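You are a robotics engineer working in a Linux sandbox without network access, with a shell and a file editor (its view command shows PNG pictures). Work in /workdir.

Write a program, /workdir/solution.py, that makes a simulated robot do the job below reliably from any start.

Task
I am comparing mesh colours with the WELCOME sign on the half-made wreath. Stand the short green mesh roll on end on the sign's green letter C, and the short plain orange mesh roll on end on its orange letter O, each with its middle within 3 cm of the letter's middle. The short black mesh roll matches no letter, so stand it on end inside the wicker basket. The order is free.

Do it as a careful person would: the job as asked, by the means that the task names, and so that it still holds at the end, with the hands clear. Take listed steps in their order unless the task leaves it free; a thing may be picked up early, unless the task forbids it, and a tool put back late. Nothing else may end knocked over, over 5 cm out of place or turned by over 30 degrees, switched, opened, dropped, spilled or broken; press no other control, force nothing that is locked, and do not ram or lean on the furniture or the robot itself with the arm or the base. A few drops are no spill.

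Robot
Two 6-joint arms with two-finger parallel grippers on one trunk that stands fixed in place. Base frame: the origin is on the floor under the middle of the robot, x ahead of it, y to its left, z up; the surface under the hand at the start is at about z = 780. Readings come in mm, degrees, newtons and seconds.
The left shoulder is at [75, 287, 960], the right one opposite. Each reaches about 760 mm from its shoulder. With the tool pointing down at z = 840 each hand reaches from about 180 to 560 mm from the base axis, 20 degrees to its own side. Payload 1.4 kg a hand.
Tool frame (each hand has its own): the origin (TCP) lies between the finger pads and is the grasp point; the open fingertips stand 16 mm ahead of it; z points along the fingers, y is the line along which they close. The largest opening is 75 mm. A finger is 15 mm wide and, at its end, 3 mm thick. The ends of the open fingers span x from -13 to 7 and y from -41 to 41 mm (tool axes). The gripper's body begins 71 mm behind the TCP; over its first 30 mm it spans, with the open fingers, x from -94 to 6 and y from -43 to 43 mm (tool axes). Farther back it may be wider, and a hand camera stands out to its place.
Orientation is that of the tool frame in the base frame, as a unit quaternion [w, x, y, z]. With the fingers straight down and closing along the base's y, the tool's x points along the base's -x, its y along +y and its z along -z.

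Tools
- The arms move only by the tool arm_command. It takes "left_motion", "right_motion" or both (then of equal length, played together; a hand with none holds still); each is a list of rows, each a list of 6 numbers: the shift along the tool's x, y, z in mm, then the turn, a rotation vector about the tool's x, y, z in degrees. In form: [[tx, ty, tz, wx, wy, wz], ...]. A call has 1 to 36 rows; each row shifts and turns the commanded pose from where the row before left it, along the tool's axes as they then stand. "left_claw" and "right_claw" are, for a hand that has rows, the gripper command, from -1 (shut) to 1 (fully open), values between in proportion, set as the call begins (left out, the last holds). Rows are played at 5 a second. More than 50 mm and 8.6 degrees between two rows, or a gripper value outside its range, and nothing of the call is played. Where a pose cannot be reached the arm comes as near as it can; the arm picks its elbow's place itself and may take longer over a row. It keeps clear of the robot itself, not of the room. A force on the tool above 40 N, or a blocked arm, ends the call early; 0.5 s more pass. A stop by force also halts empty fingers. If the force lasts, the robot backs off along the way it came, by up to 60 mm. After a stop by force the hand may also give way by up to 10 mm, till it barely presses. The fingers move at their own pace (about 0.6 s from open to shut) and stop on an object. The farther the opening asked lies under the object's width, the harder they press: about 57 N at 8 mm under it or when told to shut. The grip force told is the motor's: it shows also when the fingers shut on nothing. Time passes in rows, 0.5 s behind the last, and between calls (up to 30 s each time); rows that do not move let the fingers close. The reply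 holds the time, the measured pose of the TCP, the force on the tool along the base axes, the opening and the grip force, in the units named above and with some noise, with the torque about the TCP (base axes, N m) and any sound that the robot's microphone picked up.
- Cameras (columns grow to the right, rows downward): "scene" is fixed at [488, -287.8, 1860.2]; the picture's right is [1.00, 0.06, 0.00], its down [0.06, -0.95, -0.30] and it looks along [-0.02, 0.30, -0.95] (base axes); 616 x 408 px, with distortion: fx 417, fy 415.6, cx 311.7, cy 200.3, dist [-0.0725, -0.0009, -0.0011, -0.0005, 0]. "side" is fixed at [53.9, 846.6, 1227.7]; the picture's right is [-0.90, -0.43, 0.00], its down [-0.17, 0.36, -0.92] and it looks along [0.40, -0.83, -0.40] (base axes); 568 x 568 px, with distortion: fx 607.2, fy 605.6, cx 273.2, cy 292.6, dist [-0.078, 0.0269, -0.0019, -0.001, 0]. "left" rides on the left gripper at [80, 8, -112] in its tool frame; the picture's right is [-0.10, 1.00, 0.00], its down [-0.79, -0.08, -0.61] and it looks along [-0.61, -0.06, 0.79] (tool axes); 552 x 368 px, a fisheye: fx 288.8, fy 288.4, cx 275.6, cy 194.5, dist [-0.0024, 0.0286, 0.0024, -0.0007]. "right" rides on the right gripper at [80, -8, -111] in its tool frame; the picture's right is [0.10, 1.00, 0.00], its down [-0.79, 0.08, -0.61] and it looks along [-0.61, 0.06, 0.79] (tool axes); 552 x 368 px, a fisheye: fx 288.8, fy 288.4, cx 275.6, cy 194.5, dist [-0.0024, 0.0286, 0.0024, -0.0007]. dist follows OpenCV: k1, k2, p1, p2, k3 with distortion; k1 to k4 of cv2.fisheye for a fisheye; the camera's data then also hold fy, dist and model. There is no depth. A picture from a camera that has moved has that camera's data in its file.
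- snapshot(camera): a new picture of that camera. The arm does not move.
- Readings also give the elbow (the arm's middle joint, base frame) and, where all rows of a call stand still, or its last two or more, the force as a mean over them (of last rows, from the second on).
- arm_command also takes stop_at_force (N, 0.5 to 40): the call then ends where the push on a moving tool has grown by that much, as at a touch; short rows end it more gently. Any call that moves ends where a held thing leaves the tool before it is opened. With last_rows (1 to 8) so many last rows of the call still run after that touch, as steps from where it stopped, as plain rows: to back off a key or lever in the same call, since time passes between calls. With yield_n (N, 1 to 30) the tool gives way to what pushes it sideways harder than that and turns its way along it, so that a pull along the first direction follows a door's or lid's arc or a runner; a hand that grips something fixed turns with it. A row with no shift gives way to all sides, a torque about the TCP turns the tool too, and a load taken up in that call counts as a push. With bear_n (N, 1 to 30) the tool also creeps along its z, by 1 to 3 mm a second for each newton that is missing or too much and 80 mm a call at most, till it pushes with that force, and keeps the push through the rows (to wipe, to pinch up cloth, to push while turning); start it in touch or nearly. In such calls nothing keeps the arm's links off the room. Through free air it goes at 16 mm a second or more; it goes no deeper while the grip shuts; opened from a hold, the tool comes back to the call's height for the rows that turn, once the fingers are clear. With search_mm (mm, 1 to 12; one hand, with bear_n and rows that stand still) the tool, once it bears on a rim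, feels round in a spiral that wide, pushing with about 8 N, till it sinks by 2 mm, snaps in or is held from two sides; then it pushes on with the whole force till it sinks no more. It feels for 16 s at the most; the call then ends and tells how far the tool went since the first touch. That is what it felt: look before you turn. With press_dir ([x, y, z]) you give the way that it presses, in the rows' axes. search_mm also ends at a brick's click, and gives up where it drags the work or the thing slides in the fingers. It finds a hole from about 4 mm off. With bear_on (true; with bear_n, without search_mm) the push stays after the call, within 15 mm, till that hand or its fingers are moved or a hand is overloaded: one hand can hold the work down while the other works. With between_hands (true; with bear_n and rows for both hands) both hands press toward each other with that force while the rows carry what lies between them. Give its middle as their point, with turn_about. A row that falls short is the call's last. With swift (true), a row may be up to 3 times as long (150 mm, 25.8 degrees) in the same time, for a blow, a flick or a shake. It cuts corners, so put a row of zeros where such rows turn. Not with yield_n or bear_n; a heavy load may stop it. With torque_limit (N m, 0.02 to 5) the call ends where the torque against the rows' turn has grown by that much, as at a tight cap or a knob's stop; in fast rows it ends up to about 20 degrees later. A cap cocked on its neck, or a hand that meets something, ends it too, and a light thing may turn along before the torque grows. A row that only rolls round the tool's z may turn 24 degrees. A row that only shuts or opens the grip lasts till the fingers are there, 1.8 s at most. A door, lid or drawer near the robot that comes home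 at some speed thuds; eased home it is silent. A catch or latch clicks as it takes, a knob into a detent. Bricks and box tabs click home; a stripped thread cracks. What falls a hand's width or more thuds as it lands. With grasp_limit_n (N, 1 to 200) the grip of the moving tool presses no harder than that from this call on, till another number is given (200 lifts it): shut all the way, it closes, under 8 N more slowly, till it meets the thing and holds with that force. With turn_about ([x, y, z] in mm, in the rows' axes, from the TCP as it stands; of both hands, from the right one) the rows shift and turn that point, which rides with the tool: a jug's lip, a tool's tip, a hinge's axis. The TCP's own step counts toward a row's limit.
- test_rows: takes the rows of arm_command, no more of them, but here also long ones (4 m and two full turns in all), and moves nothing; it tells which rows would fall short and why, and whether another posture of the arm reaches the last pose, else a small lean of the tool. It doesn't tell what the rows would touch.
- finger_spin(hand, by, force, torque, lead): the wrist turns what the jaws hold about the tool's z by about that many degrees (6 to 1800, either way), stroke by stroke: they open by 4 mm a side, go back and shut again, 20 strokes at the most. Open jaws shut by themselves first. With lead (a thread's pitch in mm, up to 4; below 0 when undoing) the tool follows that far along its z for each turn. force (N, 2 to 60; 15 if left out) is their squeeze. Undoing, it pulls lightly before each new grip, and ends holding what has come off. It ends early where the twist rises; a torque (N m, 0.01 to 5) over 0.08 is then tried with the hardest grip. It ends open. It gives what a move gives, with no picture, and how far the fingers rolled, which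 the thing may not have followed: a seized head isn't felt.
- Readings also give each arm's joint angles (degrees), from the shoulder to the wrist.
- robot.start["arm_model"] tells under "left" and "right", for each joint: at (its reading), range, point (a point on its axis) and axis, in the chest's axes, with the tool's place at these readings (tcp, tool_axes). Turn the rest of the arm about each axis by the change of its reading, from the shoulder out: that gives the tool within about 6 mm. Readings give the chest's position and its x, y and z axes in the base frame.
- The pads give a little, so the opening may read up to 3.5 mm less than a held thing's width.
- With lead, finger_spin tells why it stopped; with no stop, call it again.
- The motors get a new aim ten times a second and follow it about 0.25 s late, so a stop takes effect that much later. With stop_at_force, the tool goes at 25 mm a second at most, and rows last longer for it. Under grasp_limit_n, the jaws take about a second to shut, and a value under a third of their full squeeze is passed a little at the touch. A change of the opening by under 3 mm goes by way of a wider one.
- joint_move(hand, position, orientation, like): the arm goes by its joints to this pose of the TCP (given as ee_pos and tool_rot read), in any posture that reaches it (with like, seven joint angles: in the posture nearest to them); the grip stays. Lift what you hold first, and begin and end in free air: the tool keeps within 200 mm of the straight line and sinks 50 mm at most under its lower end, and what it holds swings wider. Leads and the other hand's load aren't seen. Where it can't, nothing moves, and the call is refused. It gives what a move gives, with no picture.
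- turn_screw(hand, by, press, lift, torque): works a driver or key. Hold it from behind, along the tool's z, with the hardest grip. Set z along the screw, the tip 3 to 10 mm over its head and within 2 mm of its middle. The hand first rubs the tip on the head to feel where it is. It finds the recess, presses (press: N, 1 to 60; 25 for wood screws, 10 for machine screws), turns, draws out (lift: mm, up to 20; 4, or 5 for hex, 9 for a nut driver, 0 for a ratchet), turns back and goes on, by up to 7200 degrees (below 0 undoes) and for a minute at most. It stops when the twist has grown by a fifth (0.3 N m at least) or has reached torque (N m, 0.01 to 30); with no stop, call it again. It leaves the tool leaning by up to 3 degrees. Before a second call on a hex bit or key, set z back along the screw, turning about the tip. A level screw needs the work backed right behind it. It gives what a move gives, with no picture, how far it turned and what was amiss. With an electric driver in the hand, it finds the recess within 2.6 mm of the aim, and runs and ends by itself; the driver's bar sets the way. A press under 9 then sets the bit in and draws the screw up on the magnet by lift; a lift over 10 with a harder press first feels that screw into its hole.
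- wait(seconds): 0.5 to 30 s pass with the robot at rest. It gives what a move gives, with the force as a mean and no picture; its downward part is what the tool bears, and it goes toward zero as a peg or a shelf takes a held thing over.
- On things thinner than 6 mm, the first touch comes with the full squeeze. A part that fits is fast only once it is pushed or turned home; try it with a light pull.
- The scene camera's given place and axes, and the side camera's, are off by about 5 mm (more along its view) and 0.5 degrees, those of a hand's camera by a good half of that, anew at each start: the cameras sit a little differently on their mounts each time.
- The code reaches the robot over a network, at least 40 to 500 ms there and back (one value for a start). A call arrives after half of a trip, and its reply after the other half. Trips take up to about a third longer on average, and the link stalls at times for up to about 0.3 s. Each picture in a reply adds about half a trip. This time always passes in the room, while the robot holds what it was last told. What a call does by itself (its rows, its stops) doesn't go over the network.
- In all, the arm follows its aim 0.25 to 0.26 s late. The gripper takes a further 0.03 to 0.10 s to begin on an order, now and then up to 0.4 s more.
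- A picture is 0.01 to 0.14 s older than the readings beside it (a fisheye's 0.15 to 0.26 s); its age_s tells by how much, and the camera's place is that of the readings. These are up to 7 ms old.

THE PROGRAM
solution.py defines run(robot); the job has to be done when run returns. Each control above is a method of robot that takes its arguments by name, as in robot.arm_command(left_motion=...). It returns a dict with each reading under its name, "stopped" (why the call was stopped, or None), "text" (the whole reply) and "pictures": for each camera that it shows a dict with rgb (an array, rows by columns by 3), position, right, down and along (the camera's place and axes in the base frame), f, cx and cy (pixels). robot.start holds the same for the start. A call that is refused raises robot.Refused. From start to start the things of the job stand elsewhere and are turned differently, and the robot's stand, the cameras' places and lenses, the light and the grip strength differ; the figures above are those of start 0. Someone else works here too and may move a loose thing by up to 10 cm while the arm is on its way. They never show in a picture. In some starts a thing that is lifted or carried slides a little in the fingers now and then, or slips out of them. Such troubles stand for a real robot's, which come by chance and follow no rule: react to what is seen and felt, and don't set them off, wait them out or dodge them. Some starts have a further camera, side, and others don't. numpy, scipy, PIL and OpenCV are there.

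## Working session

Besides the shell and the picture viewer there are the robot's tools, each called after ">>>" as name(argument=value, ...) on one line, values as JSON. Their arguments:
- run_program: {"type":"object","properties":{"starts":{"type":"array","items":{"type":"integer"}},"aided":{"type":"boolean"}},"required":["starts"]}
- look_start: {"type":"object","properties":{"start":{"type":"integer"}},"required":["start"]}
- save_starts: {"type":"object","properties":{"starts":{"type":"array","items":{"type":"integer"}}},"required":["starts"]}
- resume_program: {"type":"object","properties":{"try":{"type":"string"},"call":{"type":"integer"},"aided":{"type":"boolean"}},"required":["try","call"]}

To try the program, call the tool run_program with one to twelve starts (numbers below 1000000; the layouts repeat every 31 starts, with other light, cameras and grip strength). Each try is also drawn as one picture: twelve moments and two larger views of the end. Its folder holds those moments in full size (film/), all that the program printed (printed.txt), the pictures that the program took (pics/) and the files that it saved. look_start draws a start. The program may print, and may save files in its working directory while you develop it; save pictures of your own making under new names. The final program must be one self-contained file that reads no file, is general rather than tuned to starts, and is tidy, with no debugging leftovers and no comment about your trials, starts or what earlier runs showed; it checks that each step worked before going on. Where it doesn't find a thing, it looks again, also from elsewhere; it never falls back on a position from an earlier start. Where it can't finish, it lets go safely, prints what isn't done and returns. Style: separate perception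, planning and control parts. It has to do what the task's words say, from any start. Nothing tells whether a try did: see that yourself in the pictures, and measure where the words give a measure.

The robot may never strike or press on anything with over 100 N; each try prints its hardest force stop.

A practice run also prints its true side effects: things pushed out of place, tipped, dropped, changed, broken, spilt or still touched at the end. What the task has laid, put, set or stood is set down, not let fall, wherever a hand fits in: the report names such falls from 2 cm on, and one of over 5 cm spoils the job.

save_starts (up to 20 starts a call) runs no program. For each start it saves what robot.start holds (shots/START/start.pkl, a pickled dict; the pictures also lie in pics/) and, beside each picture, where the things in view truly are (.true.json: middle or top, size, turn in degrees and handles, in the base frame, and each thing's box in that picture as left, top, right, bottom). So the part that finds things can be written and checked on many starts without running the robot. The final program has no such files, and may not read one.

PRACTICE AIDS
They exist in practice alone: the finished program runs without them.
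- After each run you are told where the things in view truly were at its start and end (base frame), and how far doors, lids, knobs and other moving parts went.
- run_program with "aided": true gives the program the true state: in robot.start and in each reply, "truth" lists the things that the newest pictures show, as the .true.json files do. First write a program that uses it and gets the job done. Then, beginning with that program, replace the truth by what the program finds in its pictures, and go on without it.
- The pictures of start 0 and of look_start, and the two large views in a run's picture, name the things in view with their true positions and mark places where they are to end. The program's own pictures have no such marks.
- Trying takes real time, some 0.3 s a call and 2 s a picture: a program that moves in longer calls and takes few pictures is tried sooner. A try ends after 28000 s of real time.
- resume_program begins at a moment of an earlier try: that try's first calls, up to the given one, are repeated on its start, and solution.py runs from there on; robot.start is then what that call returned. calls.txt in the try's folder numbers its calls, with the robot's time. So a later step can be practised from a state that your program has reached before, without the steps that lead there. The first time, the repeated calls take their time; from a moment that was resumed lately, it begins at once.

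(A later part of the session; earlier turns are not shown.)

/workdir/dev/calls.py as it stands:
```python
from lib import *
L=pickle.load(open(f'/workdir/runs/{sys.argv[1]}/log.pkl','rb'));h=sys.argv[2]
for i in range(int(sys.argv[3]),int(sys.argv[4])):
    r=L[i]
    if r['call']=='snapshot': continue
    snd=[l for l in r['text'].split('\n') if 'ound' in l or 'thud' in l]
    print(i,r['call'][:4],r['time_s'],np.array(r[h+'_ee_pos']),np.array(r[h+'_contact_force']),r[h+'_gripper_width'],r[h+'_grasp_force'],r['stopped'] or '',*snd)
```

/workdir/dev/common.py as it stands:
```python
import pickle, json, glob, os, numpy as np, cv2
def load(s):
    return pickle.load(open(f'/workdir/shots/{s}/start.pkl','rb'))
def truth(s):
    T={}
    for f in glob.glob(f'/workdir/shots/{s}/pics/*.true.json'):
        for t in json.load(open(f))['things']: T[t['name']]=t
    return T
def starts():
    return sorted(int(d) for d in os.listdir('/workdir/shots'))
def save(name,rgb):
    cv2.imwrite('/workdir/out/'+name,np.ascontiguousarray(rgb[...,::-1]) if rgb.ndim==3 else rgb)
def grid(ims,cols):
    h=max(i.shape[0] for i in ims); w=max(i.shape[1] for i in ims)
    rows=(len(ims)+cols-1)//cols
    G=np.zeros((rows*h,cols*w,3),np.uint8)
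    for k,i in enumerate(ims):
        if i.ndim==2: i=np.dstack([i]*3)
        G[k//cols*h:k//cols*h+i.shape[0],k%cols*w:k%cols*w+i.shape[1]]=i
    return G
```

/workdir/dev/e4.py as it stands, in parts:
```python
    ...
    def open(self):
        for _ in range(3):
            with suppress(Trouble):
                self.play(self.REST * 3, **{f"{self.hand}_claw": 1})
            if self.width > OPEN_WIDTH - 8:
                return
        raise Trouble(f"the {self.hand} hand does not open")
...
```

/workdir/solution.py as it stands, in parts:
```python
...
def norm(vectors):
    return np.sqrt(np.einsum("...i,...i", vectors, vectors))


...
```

>>> run_program(starts=[242,246,247,248,249,250,252,253,254,255], aided=true)

```text
start 242: the program ran to its end; ended at 767 s after 407 calls; force stops 0; side effects: none; picture: runs/035_start242/film.png
truly, at the start (base frame, mm): narrow black mesh roll middle [482.0, -15.0, 850.0], turned 56.0 degrees; basket top [429.0, 171.0, 789.0], turned 176.0 degrees; narrow green mesh roll middle [492.0, -138.0, 850.0], turned -42.0 degrees; welcome sign middle [763.0, 22.0, 801.0], turned -84.0 degrees; narrow orange mesh roll middle [385.0, -202.0, 850.0], turned -90.0 degrees; sign face top [774.0, -99.0, 803.0], turned -85.0 degrees; curl basket middle [429.0, 171.0, 826.0], turned 176.0 degrees; narrow white mesh roll middle [385.0, -432.0, 850.0], turned -90.0 degrees
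truly, at the end (base frame, mm): narrow black mesh roll middle [426.0, 170.0, 859.0], turned 74.0 degrees; basket top [429.0, 171.0, 789.0], turned 176.0 degrees; narrow green mesh roll middle [761.0, 34.0, 873.0], turned -37.0 degrees; welcome sign middle [763.0, 22.0, 801.0], turned -84.0 degrees; narrow orange mesh roll middle [772.0, -54.0, 873.0], turned -127.0 degrees; sign face top [774.0, -99.0, 803.0], turned -85.0 degrees; narrow white mesh roll middle [385.0, -432.0, 850.0], turned -90.0 degrees; curl basket middle [429.0, 171.0, 826.0], turned 176.0 degrees
black roll: unsuit; orange roll: noshow; green roll: noshow; Done: all three rolls stand in their places. 3
cpu 209 s, 173 pictures

start 246: the program ran to its end; ended at 633 s after 381 calls; force stops 0; side effects: none; picture: runs/035_start246/film.png
truly, at the start (base frame, mm): narrow black mesh roll middle [346.0, 254.0, 850.0], turned -9.0 degrees; basket top [419.0, 531.0, 788.0], turned 46.0 degrees; narrow green mesh roll middle [528.0, 274.0, 850.0], turned 126.0 degrees; welcome sign middle [813.0, 222.0, 801.0], turned -84.0 degrees; narrow orange mesh roll middle [405.0, 48.0, 850.0], turned 89.0 degrees; sign face top [825.0, 101.0, 803.0], turned -85.0 degrees; narrow white mesh roll middle [435.0, -208.0, 850.0], turned -90.0 degrees; curl basket middle [419.0, 531.0, 825.0], turned 46.0 degrees; small bowl middle [710.0, -430.0, 801.0], turned -90.0 degrees; sponge middle [730.0, -590.0, 796.0]
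truly, at the end (base frame, mm): narrow black mesh roll middle [414.0, 529.0, 858.0], turned 33.0 degrees; narrow green mesh roll middle [798.0, 232.0, 873.0], turned 85.0 degrees; welcome sign middle [813.0, 222.0, 801.0], turned -84.0 degrees; narrow orange mesh roll middle [817.0, 147.0, 873.0], turned 107.0 degrees; sign face top [825.0, 101.0, 803.0], turned -85.0 degrees; narrow white mesh roll middle [435.0, -208.0, 850.0], turned -90.0 degrees; curl basket middle [419.0, 531.0, 825.0], turned 46.0 degrees
black roll: unsuit; green roll: noshow; Done: all three rolls stand in their places. 3
cpu 178 s, 158 pictures

start 247: the program ran to its end; ended at 635 s after 350 calls; force stops 0; side effects: narrow roll tipped; narrow roll on the floor; picture: runs/035_start247/film.png
truly, at the start (base frame, mm): narrow black mesh roll middle [493.0, 86.0, 850.0], turned 41.0 degrees; basket top [704.0, 245.0, 788.0], turned 135.0 degrees; narrow green mesh roll middle [389.0, 64.0, 850.0], turned -135.0 degrees; welcome sign middle [732.0, -277.0, 801.0], turned -129.0 degrees; narrow orange mesh roll middle [343.0, -63.0, 850.0], turned -9.0 degrees; sign face top [654.0, -370.0, 803.0], turned -130.0 degrees; narrow white mesh roll middle [414.0, -197.0, 850.0], turned -135.0 degrees
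truly, at the end (base frame, mm): narrow black mesh roll middle [703.0, 238.0, 858.0], turned 95.0 degrees; basket top [704.0, 245.0, 788.0], turned 135.0 degrees; narrow green mesh roll middle [-18.0, 482.0, 28.0], turned -135.0 degrees; welcome sign middle [732.0, -277.0, 801.0], turned -129.0 degrees; narrow orange mesh roll middle [690.0, -336.0, 873.0], turned -10.0 degrees; sign face top [654.0, -370.0, 803.0], turned -130.0 degrees; narrow white mesh roll middle [414.0, -197.0, 850.0], turned -135.0 degrees
green roll: noshow; green roll: noshow; black roll: unsuit; orange roll: unsuit; Done: all three rolls stand in their places. 3
cpu 191 s, 150 pictures

start 248: the program ran to its end; ended at 798 s after 398 calls; force stops 0; side effects: none; picture: runs/035_start248/film.png
truly, at the start (base frame, mm): narrow black mesh roll middle [447.0, -10.0, 850.0], turned -52.0 degrees; basket top [382.0, 311.0, 788.0], turned 110.0 degrees; narrow green mesh roll middle [390.0, -92.0, 850.0], turned 89.0 degrees; welcome sign middle [763.0, -28.0, 801.0], turned -84.0 degrees; narrow orange mesh roll middle [461.0, -304.0, 850.0], turned 127.0 degrees; sign face top [775.0, -149.0, 803.0], turned -85.0 degrees; narrow white mesh roll middle [385.0, -487.0, 850.0], turned -90.0 degrees; curl basket middle [382.0, 311.0, 825.0], turned 110.0 degrees
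truly, at the end (base frame, mm): narrow black mesh roll middle [386.0, 309.0, 858.0], turned 38.0 degrees; basket top [382.0, 311.0, 788.0], turned 110.0 degrees; narrow green mesh roll middle [759.0, -20.0, 873.0], turned 113.0 degrees; welcome sign middle [763.0, -28.0, 801.0], turned -84.0 degrees; narrow orange mesh roll middle [776.0, -102.0, 873.0], turned 145.0 degrees; sign face top [775.0, -149.0, 803.0], turned -85.0 degrees; narrow white mesh roll middle [385.0, -487.0, 850.0], turned -90.0 degrees; curl basket middle [382.0, 311.0, 825.0], turned 110.0 degrees
orange roll: noshow; black roll: noshow; green roll: noshow; Done: all three rolls stand in their places. 3
cpu 213 s, 171 pictures

start 249: the program ran to its end; ended at 679 s after 441 calls; force stops 0; side effects: none; picture: runs/035_start249/film.png
truly, at the start (base frame, mm): narrow black mesh roll middle [547.0, -23.0, 850.0], turned 54.0 degrees; basket top [433.0, 166.0, 788.0], turned -16.0 degrees; narrow green mesh roll middle [422.0, -114.0, 850.0], turned 13.0 degrees; welcome sign middle [813.0, -178.0, 801.0], turned -84.0 degrees; narrow orange mesh roll middle [344.0, -177.0, 850.0], turned 104.0 degrees; sign face top [824.0, -299.0, 803.0], turned -85.0 degrees; curl basket middle [433.0, 166.0, 825.0], turned -16.0 degrees; narrow white mesh roll middle [435.0, -496.0, 850.0], turned -90.0 degrees
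truly, at the end (base frame, mm): narrow black mesh roll middle [441.0, 162.0, 858.0], turned 85.0 degrees; basket top [433.0, 166.0, 788.0], turned -16.0 degrees; narrow green mesh roll middle [802.0, -164.0, 873.0], turned 6.0 degrees; welcome sign middle [813.0, -178.0, 801.0], turned -84.0 degrees; narrow orange mesh roll middle [813.0, -250.0, 873.0], turned 32.0 degrees; sign face top [824.0, -299.0, 803.0], turned -85.0 degrees; narrow white mesh roll middle [435.0, -496.0, 850.0], turned -90.0 degrees; curl basket middle [433.0, 166.0, 825.0], turned -16.0 degrees
black roll: unsuit; orange roll: noshow; green roll: noshow; Trying again to set the orange roll down: the right hand did not get to its place.
Trying again to set the orange roll down: the right hand did not get to its place.
Done: all three rolls stand in their places. 3
cpu 218 s, 190 pictures

start 250: the program ran to its end; ended at 856 s after 431 calls; force stops 0; side effects: none; picture: runs/035_start250/film.png
truly, at the start (base frame, mm): narrow black mesh roll middle [444.0, -13.0, 850.0], turned 67.0 degrees; basket top [403.0, 413.0, 788.0], turned 11.0 degrees; narrow green mesh roll middle [313.0, 92.0, 850.0], turned 118.0 degrees; welcome sign middle [763.0, 72.0, 801.0], turned -84.0 degrees; narrow orange mesh roll middle [367.0, -170.0, 850.0], turned -92.0 degrees; sign face top [774.0, -49.0, 803.0], turned -85.0 degrees; narrow white mesh roll middle [385.0, -370.0, 850.0], turned -90.0 degrees; curl basket middle [403.0, 413.0, 825.0], turned 11.0 degrees
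truly, at the end (base frame, mm): narrow black mesh roll middle [402.0, 413.0, 858.0], turned 157.0 degrees; basket top [403.0, 413.0, 788.0], turned 11.0 degrees; narrow green mesh roll middle [755.0, 90.0, 873.0], turned 105.0 degrees; welcome sign middle [763.0, 72.0, 801.0], turned -84.0 degrees; narrow orange mesh roll middle [778.0, -9.0, 873.0], turned -57.0 degrees; sign face top [774.0, -49.0, 803.0], turned -85.0 degrees; narrow white mesh roll middle [385.0, -370.0, 850.0], turned -90.0 degrees; curl basket middle [403.0, 413.0, 825.0], turned 11.0 degrees
black roll: unsuit; black roll: unsuit; orange roll: unsuit; green roll: unsuit; Done: all three rolls stand in their places. 3
cpu 240 s, 189 pictures

start 252: the program ran to its end; ended at 675 s after 411 calls; force stops 0; side effects: none; picture: runs/035_start252/film.png
truly, at the start (base frame, mm): narrow black mesh roll middle [441.0, 186.0, 850.0], turned 52.0 degrees; basket top [422.0, 364.0, 789.0], turned 7.0 degrees; narrow green mesh roll middle [413.0, 1.0, 850.0], turned 27.0 degrees; welcome sign middle [763.0, 72.0, 801.0], turned -84.0 degrees; narrow orange mesh roll middle [323.0, -183.0, 850.0], turned -93.0 degrees; sign face top [774.0, -49.0, 803.0], turned -85.0 degrees; curl basket middle [422.0, 364.0, 826.0], turned 7.0 degrees; narrow white mesh roll middle [324.0, -300.0, 850.0], turned -90.0 degrees
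truly, at the end (base frame, mm): narrow black mesh roll middle [421.0, 362.0, 859.0], turned 82.0 degrees; basket top [422.0, 364.0, 789.0], turned 7.0 degrees; narrow green mesh roll middle [754.0, 81.0, 873.0], turned 27.0 degrees; welcome sign middle [763.0, 72.0, 801.0], turned -84.0 degrees; narrow orange mesh roll middle [766.0, -2.0, 873.0], turned -57.0 degrees; sign face top [775.0, -49.0, 803.0], turned -85.0 degrees; narrow white mesh roll middle [324.0, -300.0, 850.0], turned -90.0 degrees; curl basket middle [422.0, 364.0, 826.0], turned 7.0 degrees
orange roll: unsuit; black roll: unsuit; green roll: unsuit; Done: all three rolls stand in their places. 3
cpu 200 s, 173 pictures

start 253: the program ran to its end; ended at 631 s after 364 calls; force stops 0; side effects: none; picture: runs/035_start253/film.png
truly, at the start (base frame, mm): narrow black mesh roll middle [404.0, 194.0, 850.0], turned 162.0 degrees; basket top [218.0, 659.0, 788.0], turned 119.0 degrees; narrow green mesh roll middle [361.0, -11.0, 850.0], turned -25.0 degrees; welcome sign middle [713.0, 22.0, 801.0], turned -84.0 degrees; narrow orange mesh roll middle [371.0, -123.0, 850.0], turned 84.0 degrees; sign face top [724.0, -99.0, 803.0], turned -85.0 degrees; narrow white mesh roll middle [335.0, -401.0, 850.0], turned -90.0 degrees; tied mesh curl middle [727.0, 258.0, 824.0], its own corners [[708.0, 318.0, 803.0], [774.0, 231.0, 826.0], [759.0, 215.0, 824.0], [670.0, 272.0, 812.0]], 82% lying open
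truly, at the end (base frame, mm): narrow black mesh roll middle [214.0, 653.0, 858.0], turned -114.0 degrees; basket top [218.0, 659.0, 788.0], turned 119.0 degrees; narrow green mesh roll middle [714.0, 37.0, 873.0], turned -43.0 degrees; welcome sign middle [713.0, 22.0, 801.0], turned -84.0 degrees; narrow orange mesh roll middle [724.0, -52.0, 873.0], turned 72.0 degrees; sign face top [724.0, -99.0, 803.0], turned -85.0 degrees; narrow white mesh roll middle [335.0, -401.0, 850.0], turned -90.0 degrees
orange roll: unsuit; black roll: noshow; Done: all three rolls stand in their places. 3
cpu 181 s, 156 pictures

start 254: the program ran to its end; ended at 809 s after 414 calls; force stops 0; side effects: none; picture: runs/035_start254/film.png
truly, at the start (base frame, mm): narrow black mesh roll middle [466.0, -73.0, 850.0], turned 14.0 degrees; basket top [392.0, 172.0, 788.0], turned 150.0 degrees; narrow green mesh roll middle [320.0, -145.0, 850.0], turned 179.0 degrees; welcome sign middle [763.0, -28.0, 801.0], turned -84.0 degrees; narrow orange mesh roll middle [439.0, -339.0, 850.0], turned 145.0 degrees; sign face top [774.0, -149.0, 803.0], turned -85.0 degrees; curl basket middle [392.0, 172.0, 825.0], turned 150.0 degrees; narrow white mesh roll middle [385.0, -505.0, 850.0], turned -90.0 degrees
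truly, at the end (base frame, mm): narrow black mesh roll middle [394.0, 169.0, 858.0], turned 31.0 degrees; basket top [392.0, 172.0, 788.0], turned 150.0 degrees; narrow green mesh roll middle [760.0, -19.0, 873.0], turned -152.0 degrees; welcome sign middle [763.0, -28.0, 801.0], turned -84.0 degrees; narrow orange mesh roll middle [761.0, -104.0, 873.0], turned 169.0 degrees; sign face top [774.0, -149.0, 803.0], turned -85.0 degrees; narrow white mesh roll middle [385.0, -505.0, 850.0], turned -90.0 degrees; curl basket middle [392.0, 172.0, 825.0], turned 150.0 degrees
orange roll: unsuit; black roll: noshow; green roll: unsuit; Done: all three rolls stand in their places. 3
cpu 215 s, 177 pictures

start 255: the program ran to its end; ended at 643 s after 401 calls; force stops 0; side effects: none; picture: runs/035_start255/film.png
truly, at the start (base frame, mm): narrow black mesh roll middle [458.0, 41.0, 850.0], turned -169.0 degrees; basket top [376.0, 377.0, 788.0], turned -66.0 degrees; narrow green mesh roll middle [359.0, -10.0, 850.0], turned -47.0 degrees; welcome sign middle [763.0, 22.0, 801.0], turned -84.0 degrees; narrow orange mesh roll middle [354.0, -225.0, 850.0], turned 91.0 degrees; sign face top [774.0, -99.0, 803.0], turned -85.0 degrees; narrow white mesh roll middle [385.0, -407.0, 850.0], turned -90.0 degrees; curl basket middle [376.0, 377.0, 825.0], turned -66.0 degrees
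truly, at the end (base frame, mm): narrow black mesh roll middle [373.0, 375.0, 858.0], turned -144.0 degrees; basket top [376.0, 377.0, 788.0], turned -66.0 degrees; narrow green mesh roll middle [752.0, 36.0, 873.0], turned -35.0 degrees; welcome sign middle [763.0, 22.0, 801.0], turned -84.0 degrees; narrow orange mesh roll middle [771.0, -51.0, 873.0], turned 127.0 degrees; sign face top [774.0, -99.0, 803.0], turned -85.0 degrees; narrow white mesh roll middle [385.0, -407.0, 850.0], turned -90.0 degrees; curl basket middle [376.0, 377.0, 825.0], turned -66.0 degrees
black roll: noshow; orange roll: unsuit; green roll: unsuit; Done: all three rolls stand in their places. 3
cpu 205 s, 172 pictures
```

```bash
cd /workdir && cp dev/final_v1.py solution.py; sed -n 1,22p runs/035_start247/out.txt | sed 's/ white.*|/ |/' | cut -c1-210; grep survey runs/035_start247/out.txt | tail -1 | sed 's/ orange.*|/ |/'; cd dev; python3 - <<'E'
from lib import *
L=pickle.load(open('/workdir/runs/035_start247/log.pkl','rb'));last=None
for i,r in enumerate(L):
    for t in r.get('truth') or []:
        if t['name']=='narrow green mesh roll' and (last is None or norm(np.subtract(t['centre'],last))>3): last=t['centre'];print(i,r['call'],last,t['tilt'])
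E
```

```text
47 survey [] green [ 0.4  1.3 -2.2] orange [ 1.9 -0.3 -0.9] black [1.6 1.5 1.2] | 4.0 4.1 / 5.6 5.6 5.6 5.6 / 9.8 2.4 3.0 9.6 / 7.1 2.6 6.7 2.8 / 7.6 2.6 2.4 2.2 / 6.3 0.6
49 PLAN green right 5.4 [384.9  65.8 887.9   0.   -0.8  25.7] [ 738.1 -270.7  912.     6.     0.    25. ] True [-11.   0.]
50 PLAN green right 0.6 [385.6  63.3 887.9  30.   -0.3  56. ] [360.9  92.9 890.   48.    0.   55. ] False [ -56.6 -525.4]
56 glance [] green [ 0.4  1.3 -2.2] orange [ 1.9 -0.3 -0.9] black [1.6 1.5 1.2] | 1.7 1.8 / 2.7 2.7 2.7 2.7 2.7 / 2.7 1.3 2.7 1.1 2.7 / 1.6 1.5 1.0 1.0 1.5 / 3.1 3.1 1.0 0.9 3.3 / 2.0 4.2
58  close _maybe green 0.96 moved 12.8 [-2.3 -1.1 12. ] tilt [-0.3 -0.3  0. ] err [-1.3 -0.2  9.8]
61  close _maybe green 0.97 moved 2.6 [ 1.4  0.3 -1.1] tilt [-0.5 -0.4  0. ] err [0.1 0.1 8.7]
65  close _maybe green 0.95 moved 4.8 [-1.2 -0.6 -3.7] tilt [-0.2 -0.8 -0. ] err [-1.1 -0.5  5.1]
72  hold [0. 0. 0.] best [0. 0. 0.] 0.95 old 0.95
78 glance [] orange [ 1.9 -0.3 -0.9] black [1.6 1.5 1.2] | 1.6 1.7 / 2.4 2.4 2.4 2.4 2.4 / 1.4 1.1 0.7 0.8 1.3 / 3.4 1.1 0.9 0.7 3.4 / 2.0 4.2
80  hold [0. 0. 0.] best [0. 0. 0.] 0.90 old 0.90
87  hold [0. 0. 0.] best [0. 0. 0.] 0.88 old 0.88
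91  close pick green -0.00 None None
While moving the green roll: it does not show where it is expected.
MOVER green by [-25.2  31.4   2.2] at stage 0 of green False
98 glance ['green'] green [ 407.4 -416.7  819.8] orange [ 1.9 -0.3 -0.9] black [1.6 1.5 1.2] | 1.9 1.9 / 2.9 2.9 2.8 2.9 2.8 / -0.3 -0.3 -0.3 -0.3 -0.4 / 2.2 1.1 1.2 1.0 2.3 / 3.8 1.4 0.6 0.9 3.7 / 2.0 4.2
100  close _p green 0.00 None None
While moving the green roll: it does not show where it is expected.
114 survey [] green [ 740.7 -751.   838.9] orange [ 1.9 -0.3 -0.9] black [1.6 1.5 1.2] | 4.0 4.0 / 5.2 5.2 5.2 5.2 5.1 / 1.9 0.9 1.8 1.7 -1.1 / 7.1 2.6 7.1 2.6 7.1 / 6.5 1.1 1.7 2.1 6.6 / 6.2 10.6
116 PLAN black left 2.9 [490.7  88.7 891.3 -24.    0.7  46.3] [696.7 245.2 898.    6.    0.   45. ] True [-385.1 -357.5]
117 PLAN black left 1.0 [490.7  88.7 891.3 -24.    0.7  66.3] [478.    6.4 890.  -36.    0.   65. ] False [ -58.6 -375.2]
123 glance [] green [ 740.7 -751.   838.9] orange [ 1.9 -0.3 -0.9] black [1.6 1.5 1.2] | 2.2 2.2 / 3.0 3.0 3.0 3.0 3.0 / 1.1 1.3 1.1 0.8 1.3 / 3.2 0.6 3.2 0.9 3.2 / 2.3 0.9 2.0 1.1 2.1 / 2.9 5.5
125  close _maybe black 0.61 moved 9.0 [ 0.1  0.7 -7.9] tilt [-0.5  0.7  0. ] err [ 1.1  2.7 -6.7]
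350 survey [] green [ 740.7 -751.   838.9] white [-1.5  4.5  0. ] black [ 2.3 10.6 -0.3] | 1.5 1.5 / 2.7 2.7 2.7 2.7 2.7 / 1.2 1.3 1.3 1.3 1.3 / 2.8 1.1 2.8 1.5 2.8 / 3.1 0.8 3.0 1.1 3.0 / 3.5 6.3
0 start [389.0, 64.0, 850.0] 0
70 arm_command [387.0, 63.0, 879.0] 1
73 arm_command [368.0, 97.0, 879.0] 2
81 arm_command [366.0, 95.0, 863.0] 2
82 arm_command [367.0, 95.0, 850.0] 2
84 arm_command [369.0, 99.0, 850.0] 2
85 arm_command [367.0, 95.0, 851.0] 2
88 arm_command [363.0, 99.0, 849.0] 6
89 arm_command [38.0, 425.0, 102.0] 74
90 wait [-18.0, 482.0, 28.0] 90
```

```bash
cd /workdir; ls; ls parts parts_v3 dev; cat build.sh; md5sum solution.py dev/final_v1.py; wc -l parts/*.py
```

```text
build.sh
dev
out
parts
parts_v1
parts_v2
parts_v3
pics
runs
shots
solution.py
start0
dev:
cal.py
cal2.py
cal3.py
cal4.py
cal5.py
calls.py
calposes.py
common.py
cover.py
cu.py
cv.py
drop.py
e1.py
e2.py
e3.py
e4.py
e5.py
e6.py
e7.py
ed.py
exp3.py
exp4.py
exp_base.py
final_v1.py
finger.py
fr.py
geo.py
harness.py
hv.py
joint.py
joint2.py
joint3.py
joint4.py
joint5.py
jumps.py
kin0.py
lib.py
lk.py
measure.py
mkclose.py
mkdata.py
mkfirst.py
mkrep.py
mkrep2.py
moved.py
mover.py
mv.py
parkposes.py
piv2.py
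plan_test.py
rebuild.py
show.py
signavg.npy
signavg.py
slip.py
stats.py
summ.py
sv.py
sv2.py
t_bask.py
t_cal.py
t_carry.py
t_close.py
t_close2.py
t_close3.py
t_hold.py
t_lean.py
t_lean2.py
t_mv.py
t_mv2.py
t_piv.py
t_piv3.py
t_rest.py
t_rt.py
t_scr.py
t_sign.py
t_sign2.py
t_sign3.py
t_surv.py
t_tilt.py
t_track.py
t_w2.py
t_white.py
t_white2.py
t_x.py
td.py
trace.py
truth_eyes.py
w2.py
z.py

parts:
0_model.py
1a_view.py
1b_things.py
1c_eyes.py
2_planning.py
3_control.py
4_job.py

parts_v3:
0_model.py
1a_view.py
1b_things.py
1c_eyes.py
2_planning.py
3_control.py
4_job.py
#!/bin/bash
cd /workdir; cat parts/*.py "$@" > solution.py; python3 -c "import solution"; wc -l solution.py
e67caaba177a7cad6a5904d9f010a1b5  solution.py
e67caaba177a7cad6a5904d9f010a1b5  dev/final_v1.py
  305 parts/0_model.py
  173 parts/1a_view.py
  317 parts/1b_things.py
  147 parts/1c_eyes.py
  389 parts/2_planning.py
  149 parts/3_control.py
  205 parts/4_job.py
 1685 total
```

```bash
cd /workdir; python3 dev/calls.py 035_start247 right 80 92 | cut -c1-400
```

```text
81 arm_ 184.8 [ 363.7   96.7  903.2] [-1.  -1.8  1.5] 54.0 57.6 
82 arm_ 186.5 [ 364.1   96.7  890.2] [ 0.3  0.5  2.4] 54.0 58.0 
83 arm_ 187.4 [ 365.1   98.4  890.1] [ 1.   0.2  3. ] 54.0 58.0 
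84 arm_ 188.3 [ 366.3   99.9  890.1] [ 0.4  1.2  4. ] 54.0 57.6 
85 arm_ 189.5 [ 364.8   96.3  891.8] [ 2.4  3.7 -0.3] 54.0 58.3 
86 wait 190.7 [ 364.4   96.6  891.7] [-0.2 -1.  -1.2] 54.0 57.7 
88 arm_ 192.8 [ 364.2   97.1  891.8] [ 0.4  0.7 -1.3] 75.0 0.1 
89 arm_ 195.4 [ 365.2   97.8  956.3] [ 0.2 -0.4 -1.9] 75.0 0.0  heard: thud
90 wait 196.6 [ 365.2   97.9  956.5] [ 0.7  0.3 -2. ] 75.0 0.0 
```

```bash
cd /workdir; cat parts/0_model.py parts/1a_view.py
```

```text
"""Stand the green and the orange mesh roll on the C and the O of the WELCOME sign,
and the black one in the wicker basket.

The program loops: look at the table, choose the easiest roll that is not in its place,
move it, and look again. Parts: model, perception, planning, control, job.
Lengths are in mm, angles in degrees, places in the robot's base frame.
"""
from contextlib import suppress
from dataclasses import dataclass, field, replace
from functools import partial
from itertools import product

import cv2
import numpy as np
from scipy.ndimage import maximum_filter1d
from scipy.optimize import least_squares
from scipy.sparse.csgraph import dijkstra
from scipy.spatial import Delaunay
from scipy.spatial.transform import Rotation

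# --------------------------------------------------------------------------------------
# Model: the things and the robot
# --------------------------------------------------------------------------------------

UP = np.array([0.0, 0.0, 1.0])
CORNERS = np.array([[1, -1], [-1, -1], [-1, 1], [1, 1]])
TABLE_Z = 780.0
TABLE_MIDDLE = np.array([565.0, 0.0])    # of the part that the arms reach
ROLL_RADIUS, ROLL_LENGTH = 27.5, 140.0

SIGN_Z = TABLE_Z + 22
SIGN_HALF = np.array([238.0, 76.0])
# The middles of the letters in the sign's own frame: x along the word, y to the letters' heads.
LETTERS = np.array([[64.2 * i, 1.55 * i * i] for i in range(-3, 4)])
LETTER_OF = {"green": LETTERS["WELCOME".index("C")], "orange": LETTERS["WELCOME".index("O")]}

BASKET_FLOOR_Z, BASKET_RIM_Z = TABLE_Z + 8, TABLE_Z + 90
BASKET_RIM_HALF, BASKET_FOOT_HALF = np.array([130.0, 100.0]), np.array([112.0, 82.0])
BASKET_WALL = 12.0

ERRANDS = {"green": "on the letter C", "orange": "on the letter O", "black": "in the basket"}

HANDS = ("left", "right")
OPEN_WIDTH = 75.0


class Trouble(Exception):
    """A step did not work out as planned."""


def turn(axis, degrees):
    """Rotation matrices about coordinate axis 0, 1 or 2."""
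    angle = np.radians(degrees)
    i, j = (axis + 1) % 3, (axis + 2) % 3
    matrix = np.zeros(np.shape(angle) + (3, 3))
    matrix[..., axis, axis] = 1
    matrix[..., i, i] = matrix[..., j, j] = np.cos(angle)
    matrix[..., j, i] = np.sin(angle)
    matrix[..., i, j] = -np.sin(angle)
    return matrix


def norm(vectors):
    return np.sqrt(np.einsum("...i,...i", vectors, vectors))


def unit(vectors):
    return vectors / (norm(vectors)[..., None] + 1e-12)


def wrap(degrees):
    return (degrees + 180) % 360 - 180


def atan2(y, x):
    return np.degrees(np.arctan2(y, x))


def ramp(value, low, high):
    return np.clip((value - low) / (high - low), 0, 1)


def lattice(half_x, half_y, step):
    """A grid of points centred on zero, as rows by columns by 2."""
    xs, ys = (step * np.arange(-(half // step), half // step + 1) for half in (half_x, half_y))
    return np.stack(np.meshgrid(xs, ys), -1).astype(float)


def cube(half):
    """All whole-numbered points in space with coordinates from -half to half."""
    return np.indices((2 * half + 1,) * 3).reshape(3, -1).T - float(half)


def at_height(xy, z):
    return np.concatenate([xy, np.broadcast_to(z, xy.shape[:-1])[..., None]], -1)


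def swing(start, end):
    """The smallest rotation that takes one unit vector to another."""
    cross = np.cross(start, end)
    return Rotation.from_rotvec(unit(cross) * np.arctan2(norm(cross), start @ end)).as_matrix()


def tool_axes(pose):
    """A pose is (x, y, z, heading, lean, pitch): pitch 0 is level, 90 fingers down,
    and lean is the slope of the line along which the fingers close."""
    return turn(2, pose[..., 3]) @ turn(0, pose[..., 4]) @ turn(1, 90 + pose[..., 5])


def as_pose(position, axes):
    heading = atan2(-axes[..., 0, 1], axes[..., 1, 1])
    lean = np.degrees(np.arcsin(np.clip(axes[..., 2, 1], -1, 1)))
    pitch = atan2(-axes[..., 2, 2], -axes[..., 2, 0])
    return np.concatenate([position, np.stack([heading, lean, pitch], -1)], -1)


def raised(pose, height):
    return pose + np.multiply.outer(height, [0, 0, 1, 0, 0, 0])


@dataclass
class Roll:
    centre: np.ndarray
    axis: np.ndarray

    @classmethod
    def of(cls, guess):
        return cls(guess[:3], unit(guess[3:]))

    @classmethod
    def on_end(cls, xy, surface_z, axis=UP):
        foot = np.array([xy[0], xy[1], surface_z + ROLL_RADIUS * norm(axis[:2])])
        return cls(foot + axis * ROLL_LENGTH / 2, axis)

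    @classmethod
    def lying(cls, xy, surface_z, heading):
        return cls(np.array([xy[0], xy[1], surface_z + ROLL_RADIUS]), turn(2, heading)[:, 0])

    @property
    def guess(self):
        return np.append(self.centre, self.axis)

    @property
    def stands(self):
        return abs(self.axis[2]) > 0.9

    @property
    def foot(self):
        return self.centre - np.copysign(ROLL_LENGTH / 2, self.axis[2]) * self.axis

    @property
    def hull(self):
        """Points whose convex hull covers the roll."""
        rim = (ROLL_RADIUS + 3) * turn(2, np.arange(0, 360, 30.0))[:, :, 0] @ swing(UP, self.axis).T
        return np.vstack([self.centre + rim + end * ROLL_LENGTH / 2 * self.axis for end in (-1, 1)])

    def settled(self):
        """The roll after it is let go: one that leans a little rights itself."""
        foot = self.foot
        return Roll.on_end(foot, foot[2] - ROLL_RADIUS * norm(self.axis[:2])) if self.stands else self

    def distance_to(self, other):
        """How far an end of this roll is at most from the other's."""
        return norm(self.centre - other.centre) + ROLL_LENGTH / 2 * norm(np.cross(self.axis, other.axis))

    def in_tool(self, pose):
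        axes = tool_axes(pose)
        return Roll((self.centre - pose[:3]) @ axes, self.axis @ axes)

    def from_tool(self, pose):
        axes = tool_axes(pose)
        return Roll(pose[:3] + axes @ self.centre, axes @ self.axis)


@dataclass
class Frame:
    """Where the sign or the basket is on the table."""
    origin: np.ndarray
    yaw: float

    def to_base(self, xy):
        return self.origin + xy @ turn(2, self.yaw)[:2, :2].T

    def points(self, xy, z):
        return at_height(self.to_base(xy), z)

    def to_own(self, points):
        return (points[..., :2] - self.origin) @ turn(2, self.yaw)[:2, :2]


@dataclass
class World:
    sign: Frame = None
    basket: Frame = None
    rolls: dict = field(default_factory=dict)

    def without(self, colour):
        return replace(self, rolls={c: roll for c, roll in self.rolls.items() if c != colour})

    def surface_z(self, points):
        """The height of what a roll at these places rests on."""
        z = np.full(points.shape[:-1], TABLE_Z)
        for frame, half, top in ((self.sign, SIGN_HALF, SIGN_Z),
                                 (self.basket, BASKET_FOOT_HALF, BASKET_FLOOR_Z)):
            if frame is not None:
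                z = np.where((np.abs(frame.to_own(points)) < half).all(-1), top, z)
        return z

    def in_basket(self, roll):
        return self.surface_z(roll.centre) == BASKET_FLOOR_Z


class Chain:
    """One arm's kinematics and shape.

    Joints: base yaw, shoulder, elbow, wrist pitch, wrist yaw, wrist roll.
    """
    SHOULDER, UPPER_ARM = np.array([20.0, 0, 0]), np.array([0, 0, 264.0])
    FOREARM, WRIST, HAND = np.array([-60.0, 0, 245]), np.array([0, 0, 74.0]), np.array([44, 0, 166.3])
    # The elbow stays a little bent, since the arm is unsteady at full stretch.
    LOWEST, HIGHEST = np.array([-120, -84, 34, -85, -85, -114]), np.array([120, 114, 172, 85, 85, 114])
    LEEWAY = 1.5
    ARM_RADIUS = 38.0
    # Balls that cover a finger (x, z, radius) and the gripper with its camera (x, y, z, radius).
    FINGER = np.array([[-3, 12, 4], [3, -10, 6], [-28, -10, 5], [-2, -32, 10], [-55, -32, 8],
                       [-6, -52, 14], [-45, -52, 12], [-85, -55, 10]], float)
    GRIPPER = np.array([[-15, -25, -78, 22], [-15, 25, -78, 22], [-70, -25, -82, 26],
                        [-70, 25, -82, 26], [-44, 0, -115, 32], [-44, 0, -165, 34], [10, 0, -122, 8],
                        [35, 0, -122, 10], [60, 0, -122, 12], [87, 0, -119, 21]], float)

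    def __init__(self, hand, offsets=0.0, shift=0.0):
        """The arm's joints truly stand `offsets` from their readings, and all of it `shift` away."""
        self.side = 1 if hand == "left" else -1
        self.base = np.array([60.0, 300.0 * self.side, 960.0]) + shift
        self.offsets = offsets

    def links(self, q):
        """The joints' places from the shoulder to the TCP, the wrist's axes and the tool's."""
        q = q + self.offsets
        plane = turn(2, q[..., 0])
        slopes = np.cumsum(q[..., 1:4], -1)
        places = [self.base + plane @ self.SHOULDER]
        for i, link in enumerate((self.UPPER_ARM, self.FOREARM, self.WRIST)):
            wrist = plane @ turn(1, slopes[..., i])
            places.append(places[-1] + wrist @ link)
        tool = wrist @ turn(0, -q[..., 4]) @ turn(2, q[..., 5])
        return places + [places[-1] + tool @ self.HAND], wrist, tool

    def joints(self, pose):
        """The joint angles for poses, and the degrees left to the nearest limit."""
        tool = tool_axes(pose)
        centre = pose[..., :3] - tool @ self.HAND - self.base
        yaw = atan2(centre[..., 1], centre[..., 0])
        local = turn(2, -yaw) @ tool
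        slope = 90 + atan2(-local[..., 2, 2], local[..., 0, 2])
        wrist = turn(1, slope) @ self.WRIST
        out = norm(centre[..., :2]) - self.SHOULDER[0] - wrist[..., 0]
        up = centre[..., 2] - wrist[..., 2]
        upper, fore = norm(self.UPPER_ARM), norm(self.FOREARM)
        bend = np.arccos(np.clip((out**2 + up**2 - upper**2 - fore**2) / (2 * upper * fore), -1, 1))
        shoulder = atan2(out, up) - atan2(fore * np.sin(bend), upper + fore * np.cos(bend))
        elbow = np.degrees(bend) - atan2(self.FOREARM[0], self.FOREARM[2])
        q = np.stack([yaw, shoulder, elbow, slope - shoulder - elbow,
                      np.degrees(np.arcsin(np.clip(local[..., 1, 2], -1, 1))),
                      atan2(local[..., 1, 0], local[..., 1, 1])], -1) - self.offsets
        return q, np.minimum(q - self.LOWEST, self.HIGHEST - q).min(-1)

    def pose(self, q):
        places, _, tool = self.links(q)
        return as_pose(places[-1], tool)

    def from_reading(self, angles):
        a, s = angles, self.side
        return np.array([-s * a[0], a[1], a[3], a[4], s * (a[5] - 90), -s * a[6]])

    def to_reading(self, q):
        s = self.side
        return np.array([-s * q[0], q[1], 0, q[2], q[3], 90 + s * q[4], -s * q[5]])

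    def balls(self, q, width, load=None):
        """Centres and radii of balls that cover the arm and the roll it holds (in tool axes)."""
        (shoulder, elbow, pitch_joint, yaw_joint, tcp), wrist, tool = self.links(q)
        x, z, radius = self.FINGER.T
        hand = [np.column_stack([x, s * (width / 2 + radius), z, radius]) for s in (-1, 1)]
        hand.append(self.GRIPPER)
        if load is not None:
            along = np.linspace(-1, 1, 5)[:, None] * (ROLL_LENGTH / 2 - ROLL_RADIUS)
            hand.append(np.column_stack([load.centre + along * load.axis, np.full(5, ROLL_RADIUS)]))
        hand = np.vstack(hand)
        arm = [yaw_joint - 62 * wrist[..., 0]]
        arm += [pitch_joint + t * (elbow - pitch_joint) for t in np.linspace(0, 1, 6)]
        arm += [elbow + t * (shoulder - elbow) for t in (0.2, 0.4, 0.6)]
        centres = tcp[..., None, :] + hand[:, :3] @ np.swapaxes(tool, -1, -2)
        return (np.concatenate([centres, np.stack(arm, -2)], -2),
                np.concatenate([hand[:, 3], np.full(len(arm), self.ARM_RADIUS)]))

    def hulls(self, q, width):
        """Sets of points whose convex hulls cover the arm, closely so at the fingers."""
        places, _, tool = self.links(q)
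        finger = np.array([[9, -2, 19], [9, 5, 19], [-17, -3, 3], [-94, -3, -60], [8, 21, -50], [-20, 27, -72]])
        parts = [(finger + [0, width / 2, 0]) * [1, s, 1] for s in (-1, 1)]
        parts.append(np.array([[x, y, z] for x in (-94, 6) for y in (-45, 45) for z in (-68, -130)]))
        centres, radii = (part[2 * len(self.FINGER) + 4:] for part in self.balls(q, width))
        return [places[-1] + part @ tool.T for part in parts] + [
            centre + 1.2 * radius * unit(cube(1)) for centre, radius in zip(centres, radii)]


# --------------------------------------------------------------------------------------
# Perception: pictures and the sign
# --------------------------------------------------------------------------------------

def tones(rgb):
    """Brightness, red over green and green over blue, all as logarithms."""
    red, green, blue = cv2.split(np.log(np.float32(rgb) + 8))
    return cv2.merge([(red + green + blue) / 3, red - green, green - blue])


def read(image, pixels):
    """The image's values at a 2D array of pixels; NaN outside the picture."""
    return cv2.remap(image, np.float32(pixels), None, cv2.INTER_LINEAR, borderValue=(np.nan,) * 4)


@dataclass
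class Camera:
    """A lens, its place, and its axes (columns: the picture's right, its down, the view)."""
    lens: dict
    position: np.ndarray
    axes: np.ndarray

    @classmethod
    def of(cls, picture):
        axes = np.column_stack([picture[key] for key in ("right", "down", "along")])
        return cls(picture, np.array(picture["position"], float), axes)

    def moved(self, shift, rotation=np.eye(3)):
        return Camera(self.lens, shift + rotation @ self.position, rotation @ self.axes)

    def rays(self, points):
        return unit((points - self.position) @ self.axes)

    def pixels(self, points):
        x, y, z = np.moveaxis(np.float32(self.rays(points)), -1, 0)
        lens, k = self.lens, np.float32([*self.lens.get("dist", ()), 0, 0, 0, 0, 0])
        if lens.get("model") == "fisheye":
            across = np.hypot(x, y) + 1e-9
            angle = np.arctan2(across, z)
            scale = angle * np.polyval([k[3], k[2], k[1], k[0], 1], angle ** 2) / across
            u, v, in_front = x * scale, y * scale, z > 0.1
        else:
            x, y = x / np.maximum(z, 0.4), y / np.maximum(z, 0.4)
            r2 = x * x + y * y
            scale = np.polyval([k[4], k[1], k[0], 1], r2) + 2 * (k[2] * y + k[3] * x)
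            u, v, in_front = x * scale + k[3] * r2, y * scale + k[2] * r2, z > 0.55
        u = np.where(in_front, lens["f"] * u + lens["cx"], -1e4)
        return np.float32(np.stack([u, lens.get("fy", lens["f"]) * v + lens["cy"]], -1))


class View:
    """A picture with its camera. What lies behind the given hulls in it is unknown."""

    def __init__(self, rgb, camera, hulls, veil=0):
        self.rgb, self.camera, self.tones, self.maps = rgb, camera, tones(rgb), {}
        self.veil = np.zeros(rgb.shape[:2] + (1,), np.float32) + veil
        for pixels in map(camera.pixels, hulls):
            if np.abs(pixels).max() < 5000:
                cv2.fillConvexPoly(self.veil, cv2.convexHull(np.int32(pixels.round())), np.nan)

    def without(self, hulls):
        return View(self.rgb, self.camera, hulls, self.veil)

    def sample(self, image, points):
        return read(image, self.camera.pixels(points))

    def features(self, kind):
        """An image of the likeness to a kind of thing, and of the tones."""
        if kind not in self.maps:
            self.maps[kind] = np.float32(np.dstack([likeness(self.tones, kind), self.tones]) + self.veil)
        return self.maps[kind]

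    def pixel_size(self, points):
        return norm(points - self.camera.position) / self.camera.lens["f"]

    def plan_view(self, points):
        """The tones at a grid of points, with the unknown ones made neutral."""
        values = self.sample(self.tones + self.veil, points)
        return np.where(np.isnan(values), self.tones.mean((0, 1)), values)


def draw_sign():
    """The print of the sign at 1 mm a pixel, rows along the sign's y, the C in the middle."""
    orange, cream, purple, green = (235, 155, 90), (234, 218, 190), (205, 158, 208), (180, 192, 110)
    oval = turn(2, np.arange(45, 406, 15.0))[:, :2, 0] * [14.5, 19.5]
    e = [(11, 20), (-11, 20), (-11, 0), (6, 0), (-11, 0), (-11, -20), (11, -20)]
    strokes = ([(-19, 20), (-9, -20), (0, 19), (9, -20), (19, 20)], e, [(-10, 20), (-10, -20), (11, -20)],
               oval[:19] * [1.2, 1] + [4, 0], oval, [(-16, -20), (-16, 20), (0, -5), (16, 20), (16, -20)], e)
    flag = [(-29, 42), (29, 42), (29, -25), (0, -50), (-29, -25)]
    image = np.full((121, 461, 3), (168, 112, 95), np.uint8)
    for middle, colour, stroke in zip(LETTERS, (orange, cream, purple, green) * 2, strokes):
        frame = Frame(middle + [230, 60], middle[0] / 33)
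        outline, letter = (np.int32(16 * frame.to_base(np.array(shape))) for shape in (flag, stroke))
        cv2.fillPoly(image, [outline], colour, cv2.LINE_AA, 4)
        cv2.polylines(image, [letter], False, (70, 55, 45), 5, cv2.LINE_AA, 4)
    return tones(cv2.GaussianBlur(image, (0, 0), 2))


SIGN_PRINT = draw_sign()
SIGN_SHOWS = 0.2    # the least score of a true match


def correlate(image, pattern):
    return cv2.matchTemplate(image, np.ascontiguousarray(pattern), cv2.TM_CCOEFF_NORMED)


def peak(scores):
    """The best of a grid of scores, and its offset in steps from the middle of the grid."""
    _, best, _, (x, y) = cv2.minMaxLoc(scores)
    near = np.pad(scores, 1, "edge")[y:y + 3, x:x + 3]
    finer = [(a - c) / (2 * (a - 2 * b + c) - 1e-9) for a, b, c in (near[1], near[:, 1])]
    return best, np.add([x, y], finer) - (np.array(scores.shape[::-1]) - 1) / 2


def search_sign(views, near, reach=0, half_turn=0):
    """The sign's best match within a distance and a turn of a frame: its score and its rough frame."""
    pattern, found = cv2.blur(SIGN_PRINT, (15, 15))[::5, ::5], []
    for yaw in near.yaw + np.arange(-half_turn, half_turn + 1, 6):
        frame = Frame(near.origin, yaw)
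        points = frame.points(lattice(230 + reach, 60 + reach, 5), SIGN_Z)
        matches = [correlate(cv2.blur(view.plan_view(points), (3, 3)), pattern) for view in views]
        score, offset = peak((np.maximum(matches, 0) ** 2).sum(0))
        found.append((score, Frame(frame.to_base(5 * offset), yaw)))
    return max(found, key=lambda item: item[0])


def turn_to_sign(view, sign):
    """The view's camera, turned by up to some degrees so that the sign shows about where it is."""
    camera = view.camera
    turns = Rotation.from_rotvec(1.25 * cube(8), degrees=True).as_matrix()
    offsets = sign.points(lattice(230, 60, 10).reshape(-1, 2), SIGN_Z) - camera.position
    seen = view.sample(cv2.GaussianBlur(view.tones, (0, 0), 2.5), camera.position + offsets @ turns)
    seen = np.where(np.isnan(seen), view.tones.mean((0, 1)), seen)
    seen = unit((seen - seen.mean(1, keepdims=True)).reshape(len(turns), -1))
    scores = seen @ cv2.blur(SIGN_PRINT, (15, 15))[::10, ::10].ravel()
    return replace(camera, axes=turns[scores.argmax()] @ camera.axes)


def sight_letters(view, sign, reach):
    """The numbers of the letters that show near their places, and the points where they show."""
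    numbers, points = [], []
    for number, middle in enumerate(LETTERS):
        pattern = cv2.getRectSubPix(cv2.blur(SIGN_PRINT[..., 0], (5, 5)), (53, 59), middle + [230, 60])
        image = view.plan_view(sign.points(middle + lattice(26 + reach, 29 + reach, 1), SIGN_Z))
        score, offset = peak(correlate(cv2.blur(image[..., 0], (5, 5)), pattern))
        hidden = np.isnan(view.sample(view.veil, sign.points(middle + offset + lattice(20, 20, 10), SIGN_Z)))
        if score > 0.7 and np.abs(offset).max() < reach - 1 and not hidden.any():
            numbers.append(number)
            points.append(sign.points(middle + offset, SIGN_Z))
    return np.array(numbers, int), np.reshape(points, (-1, 3))


def fit_sign(views, near):
    """The sign's frame from a rough one and the letters that show."""
    sightings = [(view.camera, *sight_letters(view, near, 16)) for view in views]

    def misfits(x):
        letters = Frame(near.origin + x[:2], near.yaw + x[2]).points(LETTERS, SIGN_Z)
        misses = [camera.rays(letters[numbers]) - camera.rays(points) for camera, numbers, points in sightings]
        return np.append(np.degrees(np.vstack(misses)) / 0.4, x / [10, 10, 3])

    x = least_squares(misfits, np.zeros(3), loss="soft_l1").x
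    return Frame(near.origin + x[:2], near.yaw + x[2])


def follow_sign(world, views):
    """Bring the sign's place up to date if another is clearly better, and tell whether it shows."""
    score, rough = search_sign(views, world.sign, 130, 36)
    if score > max(SIGN_SHOWS, 2 * search_sign(views, world.sign)[0]) and norm(rough.origin - world.sign.origin) > 30:
        world.sign = fit_sign(views, rough)
    return score > SIGN_SHOWS
```

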